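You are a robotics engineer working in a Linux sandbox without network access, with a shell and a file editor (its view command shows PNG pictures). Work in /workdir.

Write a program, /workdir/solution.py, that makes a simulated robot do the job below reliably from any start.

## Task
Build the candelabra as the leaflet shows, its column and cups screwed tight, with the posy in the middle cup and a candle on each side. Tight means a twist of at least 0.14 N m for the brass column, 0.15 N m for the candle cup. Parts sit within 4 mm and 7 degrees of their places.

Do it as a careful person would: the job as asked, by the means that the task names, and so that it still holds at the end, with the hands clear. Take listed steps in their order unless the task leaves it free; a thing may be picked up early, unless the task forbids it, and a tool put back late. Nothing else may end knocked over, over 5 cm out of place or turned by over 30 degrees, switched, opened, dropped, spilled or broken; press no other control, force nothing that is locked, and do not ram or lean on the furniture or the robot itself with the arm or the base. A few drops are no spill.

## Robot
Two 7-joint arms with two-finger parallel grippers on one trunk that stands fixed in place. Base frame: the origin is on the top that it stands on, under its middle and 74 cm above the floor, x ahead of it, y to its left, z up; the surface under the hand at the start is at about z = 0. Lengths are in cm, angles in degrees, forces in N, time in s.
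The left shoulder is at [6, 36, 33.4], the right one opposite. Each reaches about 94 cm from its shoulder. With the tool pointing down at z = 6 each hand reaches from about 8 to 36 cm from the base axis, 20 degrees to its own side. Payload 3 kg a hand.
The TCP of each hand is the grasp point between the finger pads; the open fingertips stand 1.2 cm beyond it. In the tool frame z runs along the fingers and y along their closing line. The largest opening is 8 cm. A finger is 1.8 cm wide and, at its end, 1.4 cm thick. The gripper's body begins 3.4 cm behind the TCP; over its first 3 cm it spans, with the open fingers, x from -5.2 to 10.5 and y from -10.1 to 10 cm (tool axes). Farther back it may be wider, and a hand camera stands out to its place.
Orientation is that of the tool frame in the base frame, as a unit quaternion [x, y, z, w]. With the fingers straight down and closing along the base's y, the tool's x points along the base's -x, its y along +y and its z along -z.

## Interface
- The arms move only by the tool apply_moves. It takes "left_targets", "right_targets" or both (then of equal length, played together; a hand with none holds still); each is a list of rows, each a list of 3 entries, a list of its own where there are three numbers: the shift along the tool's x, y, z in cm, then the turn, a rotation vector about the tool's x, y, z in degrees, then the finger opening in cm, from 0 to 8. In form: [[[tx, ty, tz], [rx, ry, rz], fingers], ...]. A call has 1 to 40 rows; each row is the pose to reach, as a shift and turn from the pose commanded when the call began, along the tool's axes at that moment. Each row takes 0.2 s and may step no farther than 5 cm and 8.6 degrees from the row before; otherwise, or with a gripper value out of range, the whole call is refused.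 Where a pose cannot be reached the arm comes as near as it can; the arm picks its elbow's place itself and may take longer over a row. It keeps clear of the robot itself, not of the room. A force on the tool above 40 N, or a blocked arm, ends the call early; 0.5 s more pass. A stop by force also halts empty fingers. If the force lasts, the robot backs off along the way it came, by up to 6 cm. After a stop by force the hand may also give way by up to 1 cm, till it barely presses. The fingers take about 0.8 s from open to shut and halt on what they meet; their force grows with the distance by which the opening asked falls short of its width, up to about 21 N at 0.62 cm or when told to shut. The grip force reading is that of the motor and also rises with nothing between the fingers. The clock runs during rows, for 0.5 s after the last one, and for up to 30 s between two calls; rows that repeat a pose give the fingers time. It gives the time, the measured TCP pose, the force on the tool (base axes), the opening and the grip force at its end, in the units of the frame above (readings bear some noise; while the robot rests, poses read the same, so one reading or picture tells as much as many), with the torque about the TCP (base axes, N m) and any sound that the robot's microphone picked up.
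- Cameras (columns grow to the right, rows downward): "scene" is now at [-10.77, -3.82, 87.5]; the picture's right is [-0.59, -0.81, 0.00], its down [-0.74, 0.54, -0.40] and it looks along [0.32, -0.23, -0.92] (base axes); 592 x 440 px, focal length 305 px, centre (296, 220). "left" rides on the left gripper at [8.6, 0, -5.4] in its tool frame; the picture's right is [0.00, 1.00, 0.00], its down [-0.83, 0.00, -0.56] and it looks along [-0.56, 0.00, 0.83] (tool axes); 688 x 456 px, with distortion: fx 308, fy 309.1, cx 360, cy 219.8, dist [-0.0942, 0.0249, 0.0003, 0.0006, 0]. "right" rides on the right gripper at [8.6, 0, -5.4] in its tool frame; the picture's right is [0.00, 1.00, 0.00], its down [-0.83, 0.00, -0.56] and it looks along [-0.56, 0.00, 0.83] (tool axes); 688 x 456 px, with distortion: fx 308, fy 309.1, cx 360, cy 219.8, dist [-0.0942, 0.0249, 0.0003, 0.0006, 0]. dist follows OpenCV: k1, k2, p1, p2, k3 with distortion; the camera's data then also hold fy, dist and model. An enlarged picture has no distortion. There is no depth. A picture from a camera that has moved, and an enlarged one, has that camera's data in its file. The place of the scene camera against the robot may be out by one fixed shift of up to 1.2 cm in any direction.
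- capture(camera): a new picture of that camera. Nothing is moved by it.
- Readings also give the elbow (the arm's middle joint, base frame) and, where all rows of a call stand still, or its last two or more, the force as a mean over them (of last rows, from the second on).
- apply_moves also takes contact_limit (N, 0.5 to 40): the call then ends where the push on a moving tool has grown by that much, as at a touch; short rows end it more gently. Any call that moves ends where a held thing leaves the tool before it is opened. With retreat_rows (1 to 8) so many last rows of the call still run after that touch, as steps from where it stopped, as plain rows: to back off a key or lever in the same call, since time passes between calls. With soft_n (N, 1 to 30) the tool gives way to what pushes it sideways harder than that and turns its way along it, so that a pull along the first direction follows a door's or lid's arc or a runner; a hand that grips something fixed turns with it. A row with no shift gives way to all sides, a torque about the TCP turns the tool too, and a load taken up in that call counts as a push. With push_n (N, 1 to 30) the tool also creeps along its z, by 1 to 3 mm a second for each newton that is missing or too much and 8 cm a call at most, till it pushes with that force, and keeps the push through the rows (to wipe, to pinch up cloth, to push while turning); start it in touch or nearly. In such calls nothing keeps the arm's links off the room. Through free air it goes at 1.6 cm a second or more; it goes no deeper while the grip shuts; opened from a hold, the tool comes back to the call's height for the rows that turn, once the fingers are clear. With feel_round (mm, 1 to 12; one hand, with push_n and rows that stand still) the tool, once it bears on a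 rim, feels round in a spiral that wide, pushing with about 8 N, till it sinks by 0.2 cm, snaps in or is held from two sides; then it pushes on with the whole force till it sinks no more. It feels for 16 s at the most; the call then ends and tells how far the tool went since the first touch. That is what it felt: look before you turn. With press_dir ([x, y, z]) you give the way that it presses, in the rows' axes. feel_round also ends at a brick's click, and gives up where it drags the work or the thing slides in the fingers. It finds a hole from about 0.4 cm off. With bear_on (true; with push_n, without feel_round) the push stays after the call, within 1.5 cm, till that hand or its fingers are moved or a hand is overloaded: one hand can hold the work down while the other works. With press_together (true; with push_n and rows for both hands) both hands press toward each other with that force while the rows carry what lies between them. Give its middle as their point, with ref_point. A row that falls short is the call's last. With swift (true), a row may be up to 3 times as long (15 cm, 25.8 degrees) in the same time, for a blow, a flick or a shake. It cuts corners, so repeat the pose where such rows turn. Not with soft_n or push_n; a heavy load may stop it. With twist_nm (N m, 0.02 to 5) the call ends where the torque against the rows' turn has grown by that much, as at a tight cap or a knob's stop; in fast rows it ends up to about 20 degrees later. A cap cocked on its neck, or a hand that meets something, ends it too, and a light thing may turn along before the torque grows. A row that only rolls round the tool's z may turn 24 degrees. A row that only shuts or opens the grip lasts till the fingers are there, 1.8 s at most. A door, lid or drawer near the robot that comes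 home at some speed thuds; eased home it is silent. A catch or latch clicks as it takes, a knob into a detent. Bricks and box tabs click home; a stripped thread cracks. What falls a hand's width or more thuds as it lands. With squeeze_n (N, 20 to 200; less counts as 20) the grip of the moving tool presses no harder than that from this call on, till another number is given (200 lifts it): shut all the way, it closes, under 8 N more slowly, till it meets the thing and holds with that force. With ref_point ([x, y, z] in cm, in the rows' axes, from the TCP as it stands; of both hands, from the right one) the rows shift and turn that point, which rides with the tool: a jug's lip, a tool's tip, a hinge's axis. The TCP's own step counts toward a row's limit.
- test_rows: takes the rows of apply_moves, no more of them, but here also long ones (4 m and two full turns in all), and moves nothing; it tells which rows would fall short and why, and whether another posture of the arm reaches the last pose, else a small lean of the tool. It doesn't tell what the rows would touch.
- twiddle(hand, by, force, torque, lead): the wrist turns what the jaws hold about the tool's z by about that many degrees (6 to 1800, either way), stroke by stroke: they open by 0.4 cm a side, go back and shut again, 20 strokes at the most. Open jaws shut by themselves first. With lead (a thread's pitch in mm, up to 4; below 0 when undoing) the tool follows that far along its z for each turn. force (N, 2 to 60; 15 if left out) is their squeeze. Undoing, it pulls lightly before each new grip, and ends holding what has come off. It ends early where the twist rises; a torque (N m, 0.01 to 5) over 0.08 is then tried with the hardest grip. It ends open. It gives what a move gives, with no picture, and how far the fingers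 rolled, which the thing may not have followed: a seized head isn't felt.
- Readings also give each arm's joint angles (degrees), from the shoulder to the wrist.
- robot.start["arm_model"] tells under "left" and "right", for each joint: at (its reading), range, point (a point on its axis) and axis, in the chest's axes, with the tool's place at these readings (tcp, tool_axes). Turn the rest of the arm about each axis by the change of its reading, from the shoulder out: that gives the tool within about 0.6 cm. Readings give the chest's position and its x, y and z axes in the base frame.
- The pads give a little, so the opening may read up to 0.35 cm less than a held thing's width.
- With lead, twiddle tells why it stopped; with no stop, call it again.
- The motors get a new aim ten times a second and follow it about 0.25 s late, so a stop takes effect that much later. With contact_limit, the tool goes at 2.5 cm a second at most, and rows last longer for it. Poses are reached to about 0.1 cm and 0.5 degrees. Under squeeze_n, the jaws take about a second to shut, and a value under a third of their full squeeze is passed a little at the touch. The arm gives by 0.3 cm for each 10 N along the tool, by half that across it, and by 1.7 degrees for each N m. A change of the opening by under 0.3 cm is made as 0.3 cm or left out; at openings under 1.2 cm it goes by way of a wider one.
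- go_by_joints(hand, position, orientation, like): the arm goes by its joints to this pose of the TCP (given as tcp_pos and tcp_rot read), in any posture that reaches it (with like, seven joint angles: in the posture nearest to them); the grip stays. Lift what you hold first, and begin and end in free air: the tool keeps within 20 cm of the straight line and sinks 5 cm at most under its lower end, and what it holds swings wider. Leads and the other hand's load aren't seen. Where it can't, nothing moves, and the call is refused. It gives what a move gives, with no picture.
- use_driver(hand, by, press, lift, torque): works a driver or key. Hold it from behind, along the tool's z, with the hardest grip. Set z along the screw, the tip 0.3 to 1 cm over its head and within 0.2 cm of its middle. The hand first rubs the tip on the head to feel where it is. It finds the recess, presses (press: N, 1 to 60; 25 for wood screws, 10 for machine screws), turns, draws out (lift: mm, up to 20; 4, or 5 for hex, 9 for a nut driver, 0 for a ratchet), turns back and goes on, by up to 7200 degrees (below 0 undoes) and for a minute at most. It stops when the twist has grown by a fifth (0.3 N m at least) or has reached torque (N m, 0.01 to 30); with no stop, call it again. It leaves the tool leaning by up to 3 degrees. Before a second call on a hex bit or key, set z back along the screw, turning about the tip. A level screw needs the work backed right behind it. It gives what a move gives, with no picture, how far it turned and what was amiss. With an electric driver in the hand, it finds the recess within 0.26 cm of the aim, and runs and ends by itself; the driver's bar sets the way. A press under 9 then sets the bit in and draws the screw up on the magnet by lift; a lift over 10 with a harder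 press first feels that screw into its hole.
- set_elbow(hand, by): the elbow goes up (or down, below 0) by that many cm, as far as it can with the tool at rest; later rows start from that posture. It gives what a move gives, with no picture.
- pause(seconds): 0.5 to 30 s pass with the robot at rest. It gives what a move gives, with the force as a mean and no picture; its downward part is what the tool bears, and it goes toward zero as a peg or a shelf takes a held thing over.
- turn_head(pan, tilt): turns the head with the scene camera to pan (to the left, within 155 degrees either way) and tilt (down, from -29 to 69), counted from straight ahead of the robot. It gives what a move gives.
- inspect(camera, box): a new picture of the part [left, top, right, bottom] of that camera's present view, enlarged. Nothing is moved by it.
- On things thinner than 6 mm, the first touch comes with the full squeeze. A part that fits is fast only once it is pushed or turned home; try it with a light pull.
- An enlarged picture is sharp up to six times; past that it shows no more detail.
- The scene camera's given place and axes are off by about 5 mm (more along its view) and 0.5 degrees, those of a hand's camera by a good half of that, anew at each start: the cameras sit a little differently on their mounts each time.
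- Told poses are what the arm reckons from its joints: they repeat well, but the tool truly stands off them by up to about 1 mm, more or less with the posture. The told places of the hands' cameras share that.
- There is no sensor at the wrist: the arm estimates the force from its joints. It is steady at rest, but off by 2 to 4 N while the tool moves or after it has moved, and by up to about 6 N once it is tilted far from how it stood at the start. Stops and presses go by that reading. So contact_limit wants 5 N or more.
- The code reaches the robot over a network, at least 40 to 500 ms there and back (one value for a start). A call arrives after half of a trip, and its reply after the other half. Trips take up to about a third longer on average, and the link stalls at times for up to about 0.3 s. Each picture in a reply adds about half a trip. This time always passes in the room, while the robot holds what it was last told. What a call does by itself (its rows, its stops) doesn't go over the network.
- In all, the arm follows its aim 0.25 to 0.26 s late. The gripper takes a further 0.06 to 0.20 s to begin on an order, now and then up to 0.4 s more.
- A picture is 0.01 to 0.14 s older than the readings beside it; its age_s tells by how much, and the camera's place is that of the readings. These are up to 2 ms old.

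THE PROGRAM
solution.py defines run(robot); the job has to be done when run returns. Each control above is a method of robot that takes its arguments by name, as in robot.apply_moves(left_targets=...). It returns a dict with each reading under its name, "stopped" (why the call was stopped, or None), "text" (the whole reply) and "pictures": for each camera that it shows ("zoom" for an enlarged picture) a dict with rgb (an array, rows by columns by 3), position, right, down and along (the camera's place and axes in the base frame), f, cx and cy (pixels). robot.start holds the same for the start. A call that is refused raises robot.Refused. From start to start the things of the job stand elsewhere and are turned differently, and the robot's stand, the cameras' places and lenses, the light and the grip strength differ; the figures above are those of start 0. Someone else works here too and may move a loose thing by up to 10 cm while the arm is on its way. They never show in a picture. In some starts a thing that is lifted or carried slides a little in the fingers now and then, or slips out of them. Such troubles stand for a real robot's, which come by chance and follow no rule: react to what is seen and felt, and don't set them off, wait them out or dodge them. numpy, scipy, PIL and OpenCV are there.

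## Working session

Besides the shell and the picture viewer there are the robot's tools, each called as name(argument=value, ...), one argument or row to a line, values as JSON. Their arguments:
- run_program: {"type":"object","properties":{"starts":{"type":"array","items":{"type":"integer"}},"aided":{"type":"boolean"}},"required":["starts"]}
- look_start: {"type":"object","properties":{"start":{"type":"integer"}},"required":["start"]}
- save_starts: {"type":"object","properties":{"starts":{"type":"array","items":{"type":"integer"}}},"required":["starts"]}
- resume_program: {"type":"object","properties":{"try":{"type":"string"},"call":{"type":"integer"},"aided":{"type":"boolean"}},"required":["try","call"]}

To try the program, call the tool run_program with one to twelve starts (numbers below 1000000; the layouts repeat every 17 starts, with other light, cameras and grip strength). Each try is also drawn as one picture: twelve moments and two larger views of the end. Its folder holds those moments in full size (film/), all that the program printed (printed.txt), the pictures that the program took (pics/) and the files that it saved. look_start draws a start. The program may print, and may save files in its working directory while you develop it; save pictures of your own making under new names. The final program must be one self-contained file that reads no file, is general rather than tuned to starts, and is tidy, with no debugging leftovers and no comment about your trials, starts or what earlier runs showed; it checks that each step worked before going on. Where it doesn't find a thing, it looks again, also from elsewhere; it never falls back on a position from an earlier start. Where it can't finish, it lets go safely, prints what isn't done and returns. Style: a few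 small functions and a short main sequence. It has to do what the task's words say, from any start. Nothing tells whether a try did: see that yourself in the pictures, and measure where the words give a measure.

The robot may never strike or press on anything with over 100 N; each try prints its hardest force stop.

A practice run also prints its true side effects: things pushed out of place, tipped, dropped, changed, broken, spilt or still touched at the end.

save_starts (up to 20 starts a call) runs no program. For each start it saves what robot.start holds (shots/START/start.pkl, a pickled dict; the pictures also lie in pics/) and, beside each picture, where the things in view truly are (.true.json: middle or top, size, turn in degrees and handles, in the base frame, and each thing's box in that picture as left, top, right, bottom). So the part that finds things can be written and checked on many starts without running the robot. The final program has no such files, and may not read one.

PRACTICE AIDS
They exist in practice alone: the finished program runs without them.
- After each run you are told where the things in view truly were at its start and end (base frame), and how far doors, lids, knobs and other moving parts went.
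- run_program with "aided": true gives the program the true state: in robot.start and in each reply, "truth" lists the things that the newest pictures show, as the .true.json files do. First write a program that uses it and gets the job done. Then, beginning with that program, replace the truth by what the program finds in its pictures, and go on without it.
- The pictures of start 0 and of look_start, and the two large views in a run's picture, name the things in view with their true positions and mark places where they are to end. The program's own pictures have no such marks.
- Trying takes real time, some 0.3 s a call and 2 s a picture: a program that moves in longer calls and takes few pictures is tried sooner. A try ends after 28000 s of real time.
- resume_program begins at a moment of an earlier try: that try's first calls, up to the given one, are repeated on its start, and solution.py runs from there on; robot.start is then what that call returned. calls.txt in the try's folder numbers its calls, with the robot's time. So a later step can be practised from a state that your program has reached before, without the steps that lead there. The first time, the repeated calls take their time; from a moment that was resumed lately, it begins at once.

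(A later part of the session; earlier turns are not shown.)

```bash
cd /workdir; wc -l src/*.py dev/hooks.py; cat src/a_geom.py src/b_shapes.py src/c_arm.py
```

```text
    89 src/a_geom.py
   116 src/b_shapes.py
    97 src/c_arm.py
   241 src/d_see.py
   140 src/e_move.py
   222 src/f_plan.py
    49 src/g_look.py
   145 src/h_find.py
    89 src/i_scene.py
   354 src/j_grips.py
   342 src/k_work.py
    77 src/z_main.py
    63 dev/hooks.py
  2024 total
"""Build the candelabra: column, branch, drip dishes, cups, posy and candles. Lengths in cm."""
import functools
import itertools
import math
from dataclasses import dataclass, replace

import cv2
import numpy as np
from scipy import ndimage
from scipy.optimize import least_squares
from scipy.spatial import cKDTree
from scipy.spatial.transform import Rotation

UP = np.array([0.0, 0.0, 1.0])
RANDOM = np.random.default_rng(0)


def trace(*words):  # DEV
    print(*words)  # DEV


class Failed(Exception):
    """A step did not work."""


# ---------------------------------------------------------------- geometry

def norm(v):
    return np.linalg.norm(v, axis=-1)


def unit(v):
    return np.asarray(v, float) / np.maximum(norm(v), 1e-9)[..., None]


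def shift(x=0.0, y=0.0, z=0.0):
    """Translation as a 4 x 4 matrix; arrays give an array of them."""
    T = np.tile(np.eye(4), np.shape(x + y + z) + (1, 1))
    T[..., 0, 3], T[..., 1, 3], T[..., 2, 3] = x, y, z
    return T


def turn(axis, degrees):
    """Rotation about x, y or z as a 4 x 4 matrix; an array of angles gives an array of them."""
    a = np.radians(degrees)
    i, j = {'x': (1, 2), 'y': (2, 0), 'z': (0, 1)}[axis]
    T = np.tile(np.eye(4), np.shape(a) + (1, 1))
    T[..., i, i] = T[..., j, j] = np.cos(a)
    T[..., j, i], T[..., i, j] = np.sin(a), -np.sin(a)
    return T


def nudge(x):
    """The pose for a shift x[:3] and a rotation vector x[3:6] in degrees."""
    T = shift(*x[:3])
    T[:3, :3] = Rotation.from_rotvec(x[3:6], degrees=True).as_matrix()
    return T


def between(A, B):
    """The six numbers that nudge pose A into pose B."""
    D = np.linalg.inv(A) @ B
    return np.r_[D[:3, 3], Rotation.from_matrix(D[:3, :3]).as_rotvec(degrees=True)]


def carry(T, points):
    return points @ np.swapaxes(T[..., :3, :3], -1, -2) + T[..., None, :3, 3]


def angle(a, b):
    return math.degrees(math.acos(np.clip(unit(a) @ unit(b), -1, 1)))


def bearing(v):
    return math.degrees(math.atan2(v[1], v[0]))


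def pointing(origin, z):
    """A pose at origin whose z axis is z, reached by the shortest turn."""
    axis = np.cross(UP, z) if angle(UP, z) < 179 else [1, 0, 0]
    return nudge(np.r_[origin, unit(axis) * angle(UP, z)])


def tool_down(heading, lean=0.0):
    """Fingers down, camera toward the heading; a positive lean raises the camera side."""
    return turn('z', heading) @ turn('x', 180) @ turn('y', lean)


inv = np.linalg.inv


# ---------------------------------------------------------------- the parts' shapes (z up from the underside)

def circle(radius, z, n=40):
    a = np.arange(n) * 2 * np.pi / n
    return np.column_stack([radius * np.cos(a), radius * np.sin(a), np.full(n, z)])


def lathe(profile, x=0.0):
    """Convex pieces of a turned body, from (radius, z) pairs."""
    return [np.vstack([circle(*a), circle(*b)]) + (x, 0, 0) for a, b in zip(profile, profile[1:]) if a[1] != b[1]]


def tube(path, radius):
    """Convex pieces of a bent rod, from (x, z) pairs."""
    ends = np.insert(np.array(path, float), 1, 0, axis=1)
    return [carry(pointing(a, b - a), lathe([(radius, -0.08), (radius, norm(b - a) + 0.08)])[0])
            for a, b in zip(ends, ends[1:])]


def block(length, width, height):
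    """The one convex piece of a block."""
    corners = np.array([(-1, -1), (1, -1), (1, 1), (-1, 1)]) * [length / 2, width / 2]
    loop = np.vstack([np.linspace(a, b, 48, endpoint=False) for a, b in zip(corners, np.roll(corners, -1, 0))])
    return [np.vstack([np.insert(loop, 2, z, axis=1) for z in (0, height)])]


def thinned(points, cell):
    return points[np.unique(np.round(points / cell), axis=0, return_index=True)[1]]


def filled(pieces):
    """Points that fill convex pieces, those on the surface first."""
    loops = [a + (b - a) * t for piece in pieces for a, b in [np.split(piece, 2)]
             for t in np.linspace(0, 1, 2 + int(norm(b[0] - a[0]) / 0.4))]
    inner = [loop.mean(0) + (loop - loop.mean(0)) * t for loop in loops
             for t in np.arange(0, 1, 0.4 / norm(loop - loop.mean(0)).max())]
    return thinned(np.vstack(loops + inner), 0.35)


@dataclass(eq=False)
class Shape:
    name: str
    colour: str
    pieces: list  # convex point sets
    rings: list  # sharp circular edges: (x, radius, z, the way that their face looks along z)
    rests: list  # how it may be found: (tilt, height of what it rests on)
    lying: float = None  # its tilt when it is laid down
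    round: bool = True
    blooms: list = ()  # pieces that only take up room

    def __post_init__(self):
        self.body, self.cloud = filled(self.pieces), filled([*self.pieces, *self.blooms])
        self.height = self.cloud[:, 2].max()

    def rested(self, tilt, level=0.0):
        """Its pose at rest, with its middle over the origin."""
        pose = turn('x', tilt) @ shift(z=-self.height / 2)
        return shift(z=level - carry(pose, self.cloud)[:, 2].min()) @ pose


@dataclass(eq=False)
class Thing:
    shape: Shape
    pose: np.ndarray
    close: bool = False  # whether it was seen from close by

    @property
    def cloud(self):
        return carry(self.pose, self.shape.cloud)

    @property
    def middle(self):
        return (self.pose @ shift(z=self.shape.height / 2))[:3, 3]

    @property
    def tilt(self):
        return angle(self.pose[:3, 2], UP)

    @property
    def pieces(self):
        return [carry(self.pose, piece) for piece in [*self.shape.pieces, *self.shape.blooms]]


ARM_X, SEAT_Z, PEG, BOSS_Z, CUP_FLOOR = 8.8, 6.1, 2.1, 2.6, 1.3
BEND = [(0.8, 4.1), (3.1, 4.45), (6.25, 2.9), (8.1, 3.1), (8.7, 3.7), (ARM_X, 5.1)]
SEAT = [(0.55, 5.1), (1.2, 5.87), (1.2, SEAT_Z), (0.3, SEAT_Z), (0.3, 6.93), (0.2, 7.05)]
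HUB = [(0.6, 0), (0.8, 0.2), (0.8, PEG), (1.25, PEG), (1.25, 2.6), (0.9, 2.9), (0.9, 5.5)] + SEAT[1:]
STUDS = (0.0, -ARM_X, ARM_X)

BOSS = Shape('boss', 'brass', lathe([(1.5, 2.0), (1.5, BOSS_Z), (0.4, BOSS_Z), (0.4, 3.3), (0.3, 3.4)]),
             [(0, 1.5, BOSS_Z, 1), (0, 0.3, 3.4, 1)], [])
FOOT = Shape('foot', 'brass', lathe([(5.6, 0), (5.6, 0.72), (5.52, 0.82), (1.5, 2.0)]) + BOSS.pieces,
             [(0, 5.56, 0.8, 1)] + BOSS.rings, [(0, 0)])
COLUMN = Shape('column', 'brass', lathe([(1.5, 0), (1.5, 0.5), (1.05, 1.0), (0.95, 1.4), (1.2, 2.8), (0.95, 4.2),
                                         (1.3, 4.8), (1.3, 7.0)]),
               [(0, 1.3, 7.0, 1), (0, 0.95, 7.0, 1), (0, 1.5, 0, -1)], [(92, 0), (0, 0), (180, 0), (92, 0.8)], 92)
BRANCH = Shape('branch', 'brass', lathe(HUB) + lathe(SEAT, -ARM_X) + lathe(SEAT, ARM_X) + tube(BEND, 0.42)
               + tube([(-x, z) for x, z in BEND], 0.42),
               [(x, r, z, 1) for x in STUDS for r, z in ((1.2, SEAT_Z), (0.2, 7.05))],
               [(0, 0), (0, 0.9), (92, 0)], 92, round=False)
DISH = Shape('dish', 'brass', lathe([(1.2, 0), (2.6, 0.45), (2.6, 1.1)]),
             [(0, 2.6, 1.1, 1), (0, 2.44, 1.1, 1), (0, 0.36, 0.25, 1), (0, 1.2, 0, -1), (0, 0.36, 0, -1)],
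             [(0, 1.6), (0, 0), (0, 0.8), (0, 3), (180, 0), (180, 0.8)], 80)
CUP = Shape('cup', 'brass', lathe([(1.1, 0), (1.1, 0.5), (1.45, 1.1), (1.45, 3.4)]),
            [(0, 1.45, 3.4, 1), (0, 1.2, 3.4, 1), (0, 1.1, 0, -1)], [(0, 0), (0, 0.8), (90, 0), (90, 0.8), (180, 0)], 90)
CANDLE = Shape('candle', 'wax', lathe([(0.9, 0), (1.05, 0.2), (1.05, 10.6), (0.3, 12.0)]), [],
               [(0, 0.8), (0, 0), (90, 0), (90, 0.8)], 90)
POSY = Shape('posy', 'flower', lathe([(0.85, 0), (1.05, 0.25), (1.05, 5.0)]), [], [(78, 0), (0, 0), (0, 0.8)], 78,
             blooms=lathe([(1.0, 5.0), (1.4, 6.0), (2.3, 6.3), (2.45, 7.6), (1.0, 9.4)]))
SEAT_TOP = Shape('seat', 'brass', lathe(SEAT), [(0, 1.2, SEAT_Z, 1), (0, 0.2, 7.05, 1)], [])
STUD = Shape('stud', 'brass', lathe([(0.3, 0.3), (0.3, 0.83), (0.2, 0.95)]), [(0, 0.2, 0.95, 1)], [])  # over a dish
STANDS = [Shape(name, 'wood', block(*size), [], [(0, 0)], round=False) for name, size in (
    ('board', (12.4, 19.6, 0.8)), ('candle block', (6, 19, 3)), ('branch holder', (12, 5.6, 3)))]
KIT = [FOOT, BRANCH, DISH, DISH, DISH, COLUMN, CUP, CUP, CUP, CANDLE, CANDLE, POSY]


# ---------------------------------------------------------------- the arms' model

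def hand_balls(gap):
    """Balls (x, y, z, radius) in the tool frame that fill the gripper."""
    fingers = [(x, s * (gap / 2 + y), z, r) for s in (-1, 1) for x, y, z, r in (
        (-0.3, 0.7, 0.4, 0.7), (0.3, 0.7, 0.4, 0.7), (-0.3, 0.7, -0.4, 0.7), (0.3, 0.7, -0.4, 0.7),
        (0, 1.5, -1.6, 1.0), (0, 1.8, -2.9, 1.2))]
    fingers += [(x, s * (gap / 2 + y), 0.9, 0.15) for s in (-1, 1) for x in (-0.75, 0.75) for y in (0.15, 1.1)]
    palm = [(0, y, -5.7, 2.3) for y in np.linspace(-8.2, 8.2, 9)]
    back = [(0, y, -8.3, 2.7) for y in np.linspace(-7.6, 7.6, 5)]
    fittings = [(8.9, y, -6.6, 2.2) for y in (-0.7, 0.7)] + [(5.5, 0, -8.2, 1.5)]
    fittings += [(-4.1, y, z, 1.6) for y in (-1, 1) for z in (-5.4, -7.7)]
    wrist = [(0, 0, z, 5.0) for z in (-14.5, -19.5, -24.5)]
    return np.array(fingers + palm + back + fittings + wrist, float)


PALM = [20, 24, 28, 29, 33, 34, 35, 41, 42, 43]  # the outermost of those balls behind the fingers


class Chain:
    """Forward and closed-form inverse kinematics of one arm, with the sizes that the robot tells."""

    RADII = np.array([6.7, 6.7, 6.7, 6.7, 6.5, 6.5, 6.0, 6.0, 5.8, 5.2, 4.2, 4.2, 5.0, 5.3])
    SHOULDER, ELBOW, FOREARM, BEYOND = slice(0, 4), slice(6, 8), slice(9, None), slice(6, None)

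    def __init__(self, start, name):
        model = start['arm_model'][name]
        p = np.array(model['point'])
        self.shoulder = p[1] @ np.array(start['chest axes']) + start['chest position']
        self.side = np.sign(self.shoulder[1])  # the arms are mirror images
        self.sign = np.array([np.sign(model['axis'][0][2]), 1] * 4)[:7]
        self.low, self.high = np.sort(np.array(model['range']) * self.sign[:, None], axis=1).T
        crank = norm(p[3] - p[2])
        self.upper = np.array([crank, 0, norm(p[2] - p[1])])
        self.fore = np.array([-crank, 0, math.sqrt(norm(p[4] - p[3]) ** 2 - crank ** 2)])
        x, y, z = (model['tcp'] - p[5]) @ np.array(model['tool_axes']).T
        self.tip = shift(-math.hypot(x, y), 0, z)

    def frames(self, q):
        """Poses of the upper arm, the forearm (at the wrist) and the tool."""
        q = np.moveaxis(q, -1, 0)
        upper = shift(*self.shoulder) @ turn('z', q[0]) @ turn('y', q[1]) @ turn('z', q[2])
        fore = upper @ shift(*self.upper) @ turn('y', q[3]) @ shift(*self.fore) @ turn('z', q[4])
        return upper, fore, fore @ turn('y', q[5]) @ self.tip @ turn('z', q[6])

    def balls(self, q):
        """Middles of the balls (RADII) that fill the links from the shoulder to the wrist."""
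        swung, (upper, fore, _) = shift(*self.shoulder) @ turn('z', q[..., 0]), self.frames(q)
        links = [(swung, [(0, 8, -1.5), (0, -7.6, 0.5), (0, 4.6, -6.2)]), (swung @ turn('y', q[..., 1]), [(0, 4.7, 4.7)]),
                 (upper, [(0, 0, 14), (0, 0, 24), self.upper + (0, 5, 0), self.upper - (0, 5, 0)]),
                 (fore, [(0, 0, -32), (0, 0, -24), (0, -5.5, -16), (0, -8, -8), (0, -7.5, 0), (0, 0, 0)])]
        return np.concatenate([carry(pose, np.array(balls) * [1, self.side, 1]) for pose, balls in links], axis=-2)

    def solve(self, poses, step=5.0):
        """All postures for the poses, over a sweep of the last joint: (index of the pose, joints)."""
        sweep = np.arange(self.low[6] + 4, self.high[6] - 3, step)
        index, q7 = np.repeat(np.arange(len(poses)), len(sweep)), np.tile(sweep, len(poses))
        wrist = poses[index] @ turn('z', -q7) @ inv(self.tip)
        reach, y6 = wrist[:, :3, 3] - self.shoulder, wrist[:, :3, 1]
        a, b, u = norm(self.upper), norm(self.fore), unit(reach)
        bend = (norm(reach) ** 2 - a * a - b * b) / (2 * a * b)
        q4 = np.degrees(np.arccos(bend.clip(-1, 1))) + bearing(self.upper[[2, 0]]) - bearing(self.fore[[2, 0]])
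        v = self.upper + turn('y', q4)[:, :3, :3] @ self.fore
        droop = np.degrees(np.arctan2(v[:, 0], v[:, 2]))
        along = (u * y6).sum(1)
        side = y6 - along[:, None] * u
        c = -along / np.tan(np.radians(q4 - droop)) / np.maximum(norm(side), 1e-9)
        k = np.flatnonzero((abs(bend) < 1) & (abs(c) < 1))
        k, way = np.tile(k, 2), np.repeat([1, -1], len(k))
        e = c[k, None] * unit(side[k]) + (way * np.sqrt(1 - c[k] ** 2))[:, None] * np.cross(u[k], unit(side[k]))
        R = np.stack([e, np.cross(u[k], e), u[k]], -1) @ turn('y', -droop[k])[:, :3, :3]
        W = np.swapaxes(R @ turn('y', q4[k])[:, :3, :3], 1, 2) @ wrist[k, :3, :3]
        q = np.degrees([np.arctan2(R[:, 1, 2], R[:, 0, 2]), np.arccos(R[:, 2, 2].clip(-1, 1)),
                        np.arctan2(R[:, 2, 1], -R[:, 2, 0]), np.radians(q4[k]), np.arctan2(-W[:, 0, 1], W[:, 1, 1]),
                        np.arctan2(-W[:, 2, 0], W[:, 2, 2]), np.radians(q7[k])]).T
        flipped = q * [1, -1, 1, 1, 1, 1, 1] - np.sign(q) * [180, 0, 180, 0, 0, 0, 0]
        q, index = np.vstack([q, flipped]), np.tile(index[k], 2)
        good = self.slack(q).min(1) > 1.5
        return index[good], q[good]

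    def slack(self, q):
        return np.minimum(q - self.low, self.high - q)

    def follow(self, q, poses):
        """The joints that reach the poses from postures q by the least motion, and how far they miss."""
        for _ in range(7):
            tools = self.frames(q[:, None] + np.vstack([np.zeros(7), 0.1 * np.eye(7)]))[2]
            rows = (tools[..., :3, :] * [20, 20, 20, 1]).reshape(len(q), 8, 12)
            miss = (poses[:, :3] * [20, 20, 20, 1]).reshape(-1, 12) - rows[:, 0]
            J = (rows[:, 1:] - rows[:, :1]) / 0.1
            damping = 1e-4 + 0.3 * np.exp(-self.slack(q) / 1.5)
            normal = J @ np.swapaxes(J, 1, 2) + damping[..., None] * np.eye(7)
            q = q + np.linalg.solve(normal, J @ miss[..., None])[..., 0].clip(-15, 15)
            q = q.clip(self.low + 0.5, self.high - 0.5)
        return q, norm(miss)
```

```bash
cd /workdir; cat src/e_move.py src/f_plan.py
```

```text
# ---------------------------------------------------------------- the robot

class Rig:
    """The robot with its latest readings."""

    def __init__(self, robot):
        self.robot, self.now = robot, dict(robot.start)
        self.arms = [Arm(self, 'left'), Arm(self, 'right')]

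    def call(self, control, **arguments):
        try:
            reply = getattr(self.robot, control)(**arguments)
        except self.robot.Refused as refusal:
            raise Failed(f'{control} was refused: {refusal}')
        self.now.update(reply)
        log_call(control, arguments, reply)  # DEV
        return reply


class Arm:
    """One arm: its readings, its camera and its simple moves. Poses are 4 x 4, in the base frame."""

    def __init__(self, rig, name):
        self.rig, self.name, self.chain = rig, name, Chain(rig.robot.start, name)
        self.side = self.chain.side
        self.aim, self.opening, self.strayed = self.measured, 8.0, False
        self.load = None  # the Thing in the fingers, posed in the tool frame
        self.trails = []  # the routes that had to be searched for
        self.lens, self.mount, self.cast = rig.robot.start['pictures'][name], MOUNT, (0.0, 0.0)

    @property
    def other(self):
        return next(arm for arm in self.rig.arms if arm is not self)

    def reading(self, what):
        return np.array(self.rig.now[f'{self.name}_{what}'], float)

    @property
    def measured(self):
        turned = Rotation.from_quat(self.reading('tcp_rot')).as_rotvec(degrees=True)
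        return nudge(np.r_[self.reading('tcp_pos'), turned])

    @property
    def pose(self):
        """The aim where the tool has reached it, as that is free of the readings' noise."""
        lag = between(self.aim, self.measured)
        return self.aim if norm(lag[:3]) < 0.15 and norm(lag[3:]) < 0.5 else self.measured

    @property
    def joints(self):
        return self.reading('joint angles') * self.chain.sign

    @property
    def gap(self):
        return float(self.reading('finger_gap'))

    def is_at(self, pose, within):
        lag = between(self.measured, pose)
        return norm(lag[:3]) < within and norm(lag[3:]) < 6

    def rows(self, steps):
        return {f'{self.name}_targets': [[list(map(float, x[:3])), list(map(float, x[3:])), self.opening] for x in steps]}

    def play(self, steps, **options):
        """Play rows given as six-number nudges from the present aim; gives the reason of a stop, or None."""
        stop = self.rig.call('apply_moves', **self.rows(steps), **options)['stopped']
        lag = between(self.measured, self.aim @ nudge(steps[-1]))
        astray = bool(stop) or 'push_n' in options or norm(lag[:3]) > 1.0 or norm(lag[3:]) > 4
        freed = self.strayed and norm(steps[-1][:3]) > 1.5
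        self.aim = self.measured if astray or freed else self.aim @ nudge(steps[-1])
        self.strayed = astray or self.strayed and not freed
        return stop

    def steps_to(self, pose, pace=3.0):
        x = between(self.aim, pose)
        count = min(40, 1 + int(max(norm(x[:3]) / pace, norm(x[3:]) / 8.0)))
        return [x * (i + 1) / count for i in range(count)]

    def line(self, pose, pace=3.0, **options):
        """Go straight to the pose, at pace cm a row."""
        return self.play(self.steps_to(pose, pace), **options)

    def through(self, poses, **options):
        """Go through a dense row of poses."""
        steps = np.array([between(self.aim, pose) for pose in poses])
        moves = np.diff(steps, axis=0, prepend=0)
        stride = max(1, int(1 / max(norm(moves[:, :3]).max() / 3, norm(moves[:, 3:]).max() / 7, 0.05)))
        return self.play(steps[::-stride][::-1], **options)

    def grip(self, opening, **options):
        self.opening = min(float(opening), 8.0)
        return self.play([np.zeros(6)], **options)

    def swing(self, q):
        """Go by the joints to the posture q."""
        pose = self.chain.frames(q)[2]
        stop = self.rig.call('go_by_joints', hand=self.name, position=pose[:3, 3].tolist(),
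                             orientation=Rotation.from_matrix(pose[:3, :3]).as_quat().tolist(),
                             like=(q * self.chain.sign).tolist())['stopped']
        self.aim, self.strayed = self.measured if stop else pose, bool(stop)
        return stop

    def view(self, data, pose, load):
        """The camera's picture with the tool at the pose; the fingers and the load cover their parts of it."""
        picture = Picture(data, pose @ self.mount, self.cast)
        if load:
            picture.covered = cv2.dilate(picture.paint([carry(pose, piece) for piece in load.pieces]), np.ones((15, 15)))
        picture.paint([carry(pose, piece) for piece in finger_pieces(self.gap)], picture.covered)
        return picture

    def picture(self, points=None, past_load=True):
        """A picture of the hand camera, enlarged round the points if there are any."""
        if points is None:
            data = self.rig.call('capture', camera=self.name)['pictures'][self.name]
        else:
            box = frame_for(Picture(self.lens, self.pose @ self.mount), points)
            data = self.rig.call('inspect', camera=self.name, box=box)['pictures']['zoom']
        return self.view(data, self.pose, past_load and self.load)

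    def calibrate(self):
        """Find the camera's true mount and its colour cast from the open, grey fingers."""
        pads = [carry(self.pose, piece) for piece in finger_pieces(self.gap)[::2]]
        pictures = [self.picture()] + [self.picture(np.vstack([pad + 0.5, pad - 0.5])) for pad in pads]
        for picture in pictures:
            picture.covered[:] = 0
        self.mount, quality = true_mount(pictures, self.gap)
        trace(self.name, 'mount', between(MOUNT, self.mount).round(2), round(quality, 2))
        grey = np.vstack([np.linspace((0.9, s * 5.25, -0.8), (0.9, s * 5.9, -3), 20) for s in (-1, 1)])
        self.cast = [np.median(lookup(tint, pictures[0].project(grey))) for tint in (pictures[0].red, pictures[0].yellow)]


def frame_for(view, points):
    """The box, of the picture's own proportions, that holds the points with a margin."""
    u = view.project(np.asarray(points, float)).clip(0, view.size)
    share = np.clip((1.12 * np.ptp(u, axis=0) / view.size).max(), 1 / 6, 1)
    size = np.round(share * view.size)
    corner = np.round((u.min(0) + u.max(0) - size) / 2).clip(0, view.size - size)
    return [int(v) for v in np.r_[corner, corner + size]]


# ---------------------------------------------------------------- planning

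MAST = np.array([(1.3 - 0.19 * z, 0, z, 2.0) for z in range(9, 80, 2)] + [(-12, 0, 88, 11)])
PEDESTAL = np.array([(0, 0, 2.3, 5.8), (0, 0, 5.8, 4.1)])
MAST_FOOT = lathe([(5.2, 0), (5.2, 3.5), (4.4, 3.6), (4.4, 5.5), (2.8, 5.6), (2.8, 8.7)]) + [
    block(18.6, 4.5, 2)[0] + (-1.8, 0, 8.7)]
LEVERS = np.array([1, 1, 0.8, 0.8, 0.5, 0.5, 0.3])  # how much each joint moves the hand


def base_balls(arm):
    """Balls that fill the arm's base, with the berth that the robot keeps from it."""
    return np.array([(0, 0, 3, 9.6), (0, 0, 7, 9.6), (0, 0, 11.4, 9.8), (-9.5, -2.3, 6, 7.3), (-9.5, 2.3, 6, 7.3),
                     (0, 0, 18, 7.4), (0, 0, 25.3, 7.0)]) + np.r_[arm.chain.shoulder[:2], 0, 0]


def arm_balls(arm, q):
    """Balls that fill the arm and its hand in the posture q."""
    hand = hand_balls(arm.gap)
    return np.vstack([np.column_stack([arm.chain.balls(q), Chain.RADII + 1]), base_balls(arm),
                      np.column_stack([carry(arm.chain.frames(q)[2], hand[:, :3]), hand[:, 3]])])


def rest_posture(arm, spot=np.zeros(2)):
    """A high posture that leaves room for work at the spot. Close by, the arm stands tall and edge on."""
    away = spot[:2] - arm.chain.shoulder[:2]
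    if norm(away) > 29:
        return np.array([arm.side * 90, -38, 0, 135, 0, 92, -45.0])
    return np.array([arm.side * min((arm.side * bearing(away) + 10) % 180 - 10, 155), 0, 0, 35, 0, 140, -45.0])


def gap_to(balls, middles, radii):
    """The gap between each of the balls (middles, radii) and the nearest of the given ones, up to 8."""
    gaps = np.full(middles.shape[:-1], 8.0)
    if middles.size:
        points = middles.reshape(-1, 3)
        outside = norm(balls[:, :3] - balls[:, :3].clip(points.min(0), points.max(0))) - balls[:, 3]
        square = (middles ** 2).sum(-1)
        for ball in balls[outside < 8 + radii.max()]:
            apart = np.sqrt(abs(square - middles @ (2 * ball[:3]) + ball[:3] @ ball[:3]))
            gaps = np.minimum(gaps, apart - ball[3] - radii)
    return gaps


def least(costs, groups, count):
    """The indices of the so many least costs in each group."""
    order = np.lexsort([costs, groups])
    return order[np.arange(len(order)) - np.searchsorted(groups[order], groups[order]) < count]


@dataclass(eq=False)
class Plan:
    cost: float
    option: int
    poses: np.ndarray
    joints: np.ndarray
    opening: float
    steadying: tuple = None  # the cup that the other hand is to hold, and that hand's plan


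class Space:
    """What one arm has to keep clear of. Ease is clearance in units of the least that each piece needs.

    Without an opening, the hand is taken as it is now, with its load.
    """

    def __init__(self, arm, obstacles, opening=None, margin=0.0, other=None, load=None):
        self.arm, self.chain, load = arm, arm.chain, arm.load if opening is None else load
        self.tree = cKDTree(obstacles, balanced_tree=False, compact_nodes=True)
        self.opening = arm.gap if opening is None else min(opening, 8.0)
        self.balls = hand_balls(self.opening)
        self.need = np.interp(-self.balls[:, 2], [1, 3, 6, 15], [0.12, 0.3, 0.45, 1.0]) + margin
        if load:
            points = thinned(load.cloud, 1.2)
            self.balls = np.vstack([self.balls, np.insert(points, 3, 0, axis=1)])
            self.need = np.r_[self.need, np.full(len(points), 0.5 + margin)]
        self.robot = np.vstack([MAST, PEDESTAL, arm_balls(arm.other, arm.other.joints if other is None else other)])
        self.base, self.margin, self.berth = base_balls(arm), margin, np.interp(margin, [-0.06, 0, 1.5], [0.7, 1.2, 2.2])

    def room(self, middles, radii):
        nearest = self.tree.query(middles, eps=0.02, distance_upper_bound=12)[0]
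        return np.minimum(nearest, middles[..., 2]) - radii

    def hand_ease(self, poses):
        middles, radii = carry(poses, self.balls[:, :3]), self.balls[:, 3]
        body = gap_to(np.vstack([self.robot, self.base]), middles, radii) / self.berth
        return np.minimum(self.room(middles, radii) / self.need, body).min(-1)

    def link_ease(self, q):
        middles, radii, hand = self.chain.balls(q), Chain.RADII, self.balls[PALM]
        outer = np.concatenate([middles[..., Chain.FOREARM, :], carry(self.chain.frames(q)[2], hand[:, :3])], axis=-2)
        sizes = np.r_[radii[Chain.FOREARM], hand[:, 3]]
        folded = norm(outer[..., None, :] - middles[..., None, Chain.SHOULDER, :]) - sizes[:, None] - radii[Chain.SHOULDER]
        body = [folded.min((-2, -1)), gap_to(self.robot, middles, radii).min(-1),
                gap_to(self.base, middles[..., Chain.FOREARM, :], radii[Chain.FOREARM]).min(-1)]
        room = self.room(middles[..., Chain.BEYOND, :], radii[Chain.BEYOND]).min(-1)
        return np.minimum(np.min(body, axis=0) / self.berth, room / (1.3 + self.margin))

    def ease(self, q):
        return np.minimum(self.hand_ease(self.chain.frames(q)[2]), self.link_ease(q))

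    def strain(self, q):
        """How awkward postures are: near their limits, stretched, with the wrist turned over or the elbow low."""
        near = (np.array([1, 1, 1, 1, 1, 1, 0.7]) * 6 / (self.chain.slack(q) + 2)).sum(1)
        elbow = self.chain.balls(q)[:, Chain.ELBOW, 2].mean(1)
        return near + 2 * ramp(-q[:, 3], -55, -30) + 2 * ramp(-q[:, 5], -5, 20) + 2 * ramp(-elbow, -58, -20)

    def plans(self, options, costs=0.0, groups=None):
        """For each group of options the best that can be done. An option is a row of tool poses joined by straight
        moves, the tightest one first. Gives {group: Plan}."""
        groups = np.zeros(len(options), int) if groups is None else groups
        ease = self.hand_ease(options[:, 0])
        ease[ease >= 1] = self.hand_ease(options[ease >= 1]).min(1)
        costs = costs + 2.5 / np.clip(ease, 0.5, 8)
        clear = np.flatnonzero(ease >= 1)
        index, q = self.chain.solve(options[clear, 0], 8.0)
        if not len(q):
            return {}
        index = clear[index]
        cost = costs[index] + self.strain(q) + 0.001 * abs(q - self.arm.joints).sum(1)
        cost += 3.0 / np.clip(self.link_ease(q), 0.05, 5)
        best = least(cost, index, 4)
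        best = best[least(cost[best], groups[index[best]], max(16, 200 // (groups.max() + 1)))]
        index, cost, path, good = index[best], cost[best], [q[best]], np.ones(len(best), bool)
        for step in range(1, options.shape[1]):
            q, miss = self.chain.follow(path[-1], options[index, step])
            good &= (miss < 0.1) & (abs(q - path[-1]).max(1) < 60)
            path.append(q)
        cost, path = cost + np.max([self.strain(q) for q in path], axis=0), np.stack(path, 1)
        good &= self.link_ease(path).min(1) >= 1
        return {groups[index[k]]: Plan(cost[k], index[k], options[index[k]], path[k], self.opening)
                for k in np.argsort(-cost) if good[k]}

    def moved(self, q, by):
        """The postures that have the tool shifted by each of the given steps from where it is in the posture q."""
        tool, q = self.chain.frames(q)[2], np.tile(q, (len(by), 1))
        for share in (0.35, 0.7, 1):
            q = self.chain.follow(q, shift(*share * by.T) @ tool)[0]
        return q

    def exits(self, q):
        """Rows of postures that lead from q into the open: upward, back along the fingers, or on a trail found before."""
        rows = [self.moved(q, np.outer([7, 15, 25], UP))]
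        for back in self.moved(q, np.outer([-5, -11], self.chain.frames(q)[2][:3, 2])):
            rows.append([back, *self.moved(back, np.outer([7, 15, 23], UP))])
        return rows + [trail[1:] for trail in self.arm.trails if abs(trail[0] - q).max() < 15][-2:]

    def route(self, start, goal, patience=700):
        """Postures from start to goal between which the joints can go straight, or None.

        Ways are grown from both ends till they meet. Near an end, as little room as there is at that end will do.
        """
        ends = np.array([start, goal])
        tight, tools = self.ease(ends) - 0.1 / (0.25 + self.margin), self.chain.frames(ends)[2][:, :3, 3]

        def clear(way):
            q = np.vstack([np.linspace(a, b, 2 + int(abs(b - a).max() / 3)) for a, b in zip(way, way[1:])])
            away = norm(self.chain.frames(q)[2][:, None, :3, 3] - tools) + 0.1 * abs(q[:, None] - ends).max(-1)
            need = (tight + away / 18).min(1).clip(None, 1)
            return (self.ease(q[::4]) >= need[::4]).all() and (self.ease(q) >= need).all()

        def sprouts(q):
            for row in self.exits(q):
                yield from itertools.takewhile(lambda way: clear(way[-2:]), ([q, *row[:k + 1]] for k in range(len(row))))

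        def nearest(ways, q):
            return ways[np.argmin(norm((np.array([way[-1] for way in ways]) - q) * LEVERS))]

        def shortened(way):
            jump = next(k for k in range(len(way) - 1, 0, -1) if k == 1 or clear([way[0], way[k]]))
            return way[:1] + (shortened(way[jump:]) if jump < len(way) - 1 else way[-1:])

        if self.ease(ends)[1] < 0.13:
            return None
        trees = [[[q], *sprouts(q)] for q in ends]
        for out, back in sorted(itertools.product(*trees), key=lambda pair: len(pair[0] + pair[1])):
            if clear([out[-1], back[-1]]):
                return shortened(out + back[::-1])
        for attempt in range(patience):
            own, far = trees[attempt % 2], trees[1 - attempt % 2]
            a, b = (ways[RANDOM.integers(len(ways))][-1] for ways in trees)
            aim = a + RANDOM.random() * (b - a) + RANDOM.normal(0, 12 + attempt / 20, 7)
            way = nearest(own, aim)
            step = way[-1] + (aim - way[-1]) * min(1, RANDOM.uniform(8, 40) / norm((aim - way[-1]) * LEVERS))
            if self.chain.slack(step).min() > 3 and clear([way[-1], step]):
                own.append(way + [step])
                if clear([step, nearest(far, step)[-1]]):
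                    trail = shortened(own[-1] + nearest(far, step)[::-1])
                    self.arm.trails += [trail, trail[::-1]]
                    return trail[::1 - 2 * (attempt % 2)]


def hop(arm, goal):
    """Go straight by the joints, in short pieces; tells whether the arm kept to the postures asked."""
    count = math.ceil((abs(goal - arm.joints) / [45, 35, 45, 45, 50, 50, 85]).max())
    for q in np.linspace(arm.joints, goal, count + 1)[1:]:
        try:
            stop = arm.swing(q)
        except Failed as why:
            trace('refused', arm.name, arm.joints.round(), q.round(), arm.other.joints.round(), why)
            stop = arm.through(arm.chain.frames(np.linspace(arm.joints, q, 40))[2][1:], contact_limit=20)
        if stop and 'force' in stop:
            raise Failed(f'the {arm.name} arm met something on its way')
        if stop or abs(arm.joints - q).max() > 12 or not arm.is_at(arm.chain.frames(q)[2], 1.5):
            trace('astray', arm.name, (arm.joints - q).round(), stop)
            return False
    return True


def go(arm, goal, obstacles):
    """Bring the arm to the posture along a clear route with the widest berth; plan anew where it strays."""
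    for attempt in range(6):
        routes = (Space(arm, obstacles, margin=margin).route(arm.joints, goal) for margin in (1.5, 0.7, 0.1))
        route = next(filter(None, routes), None)
        if route and all(hop(arm, q) for q in route[1:]):
            return
        if (attempt or not route) and arm.is_at(arm.chain.frames(goal)[2], 0.5):
            return
        if not route:
            break
    raise Failed(f'no clear way for the {arm.name} arm')
```

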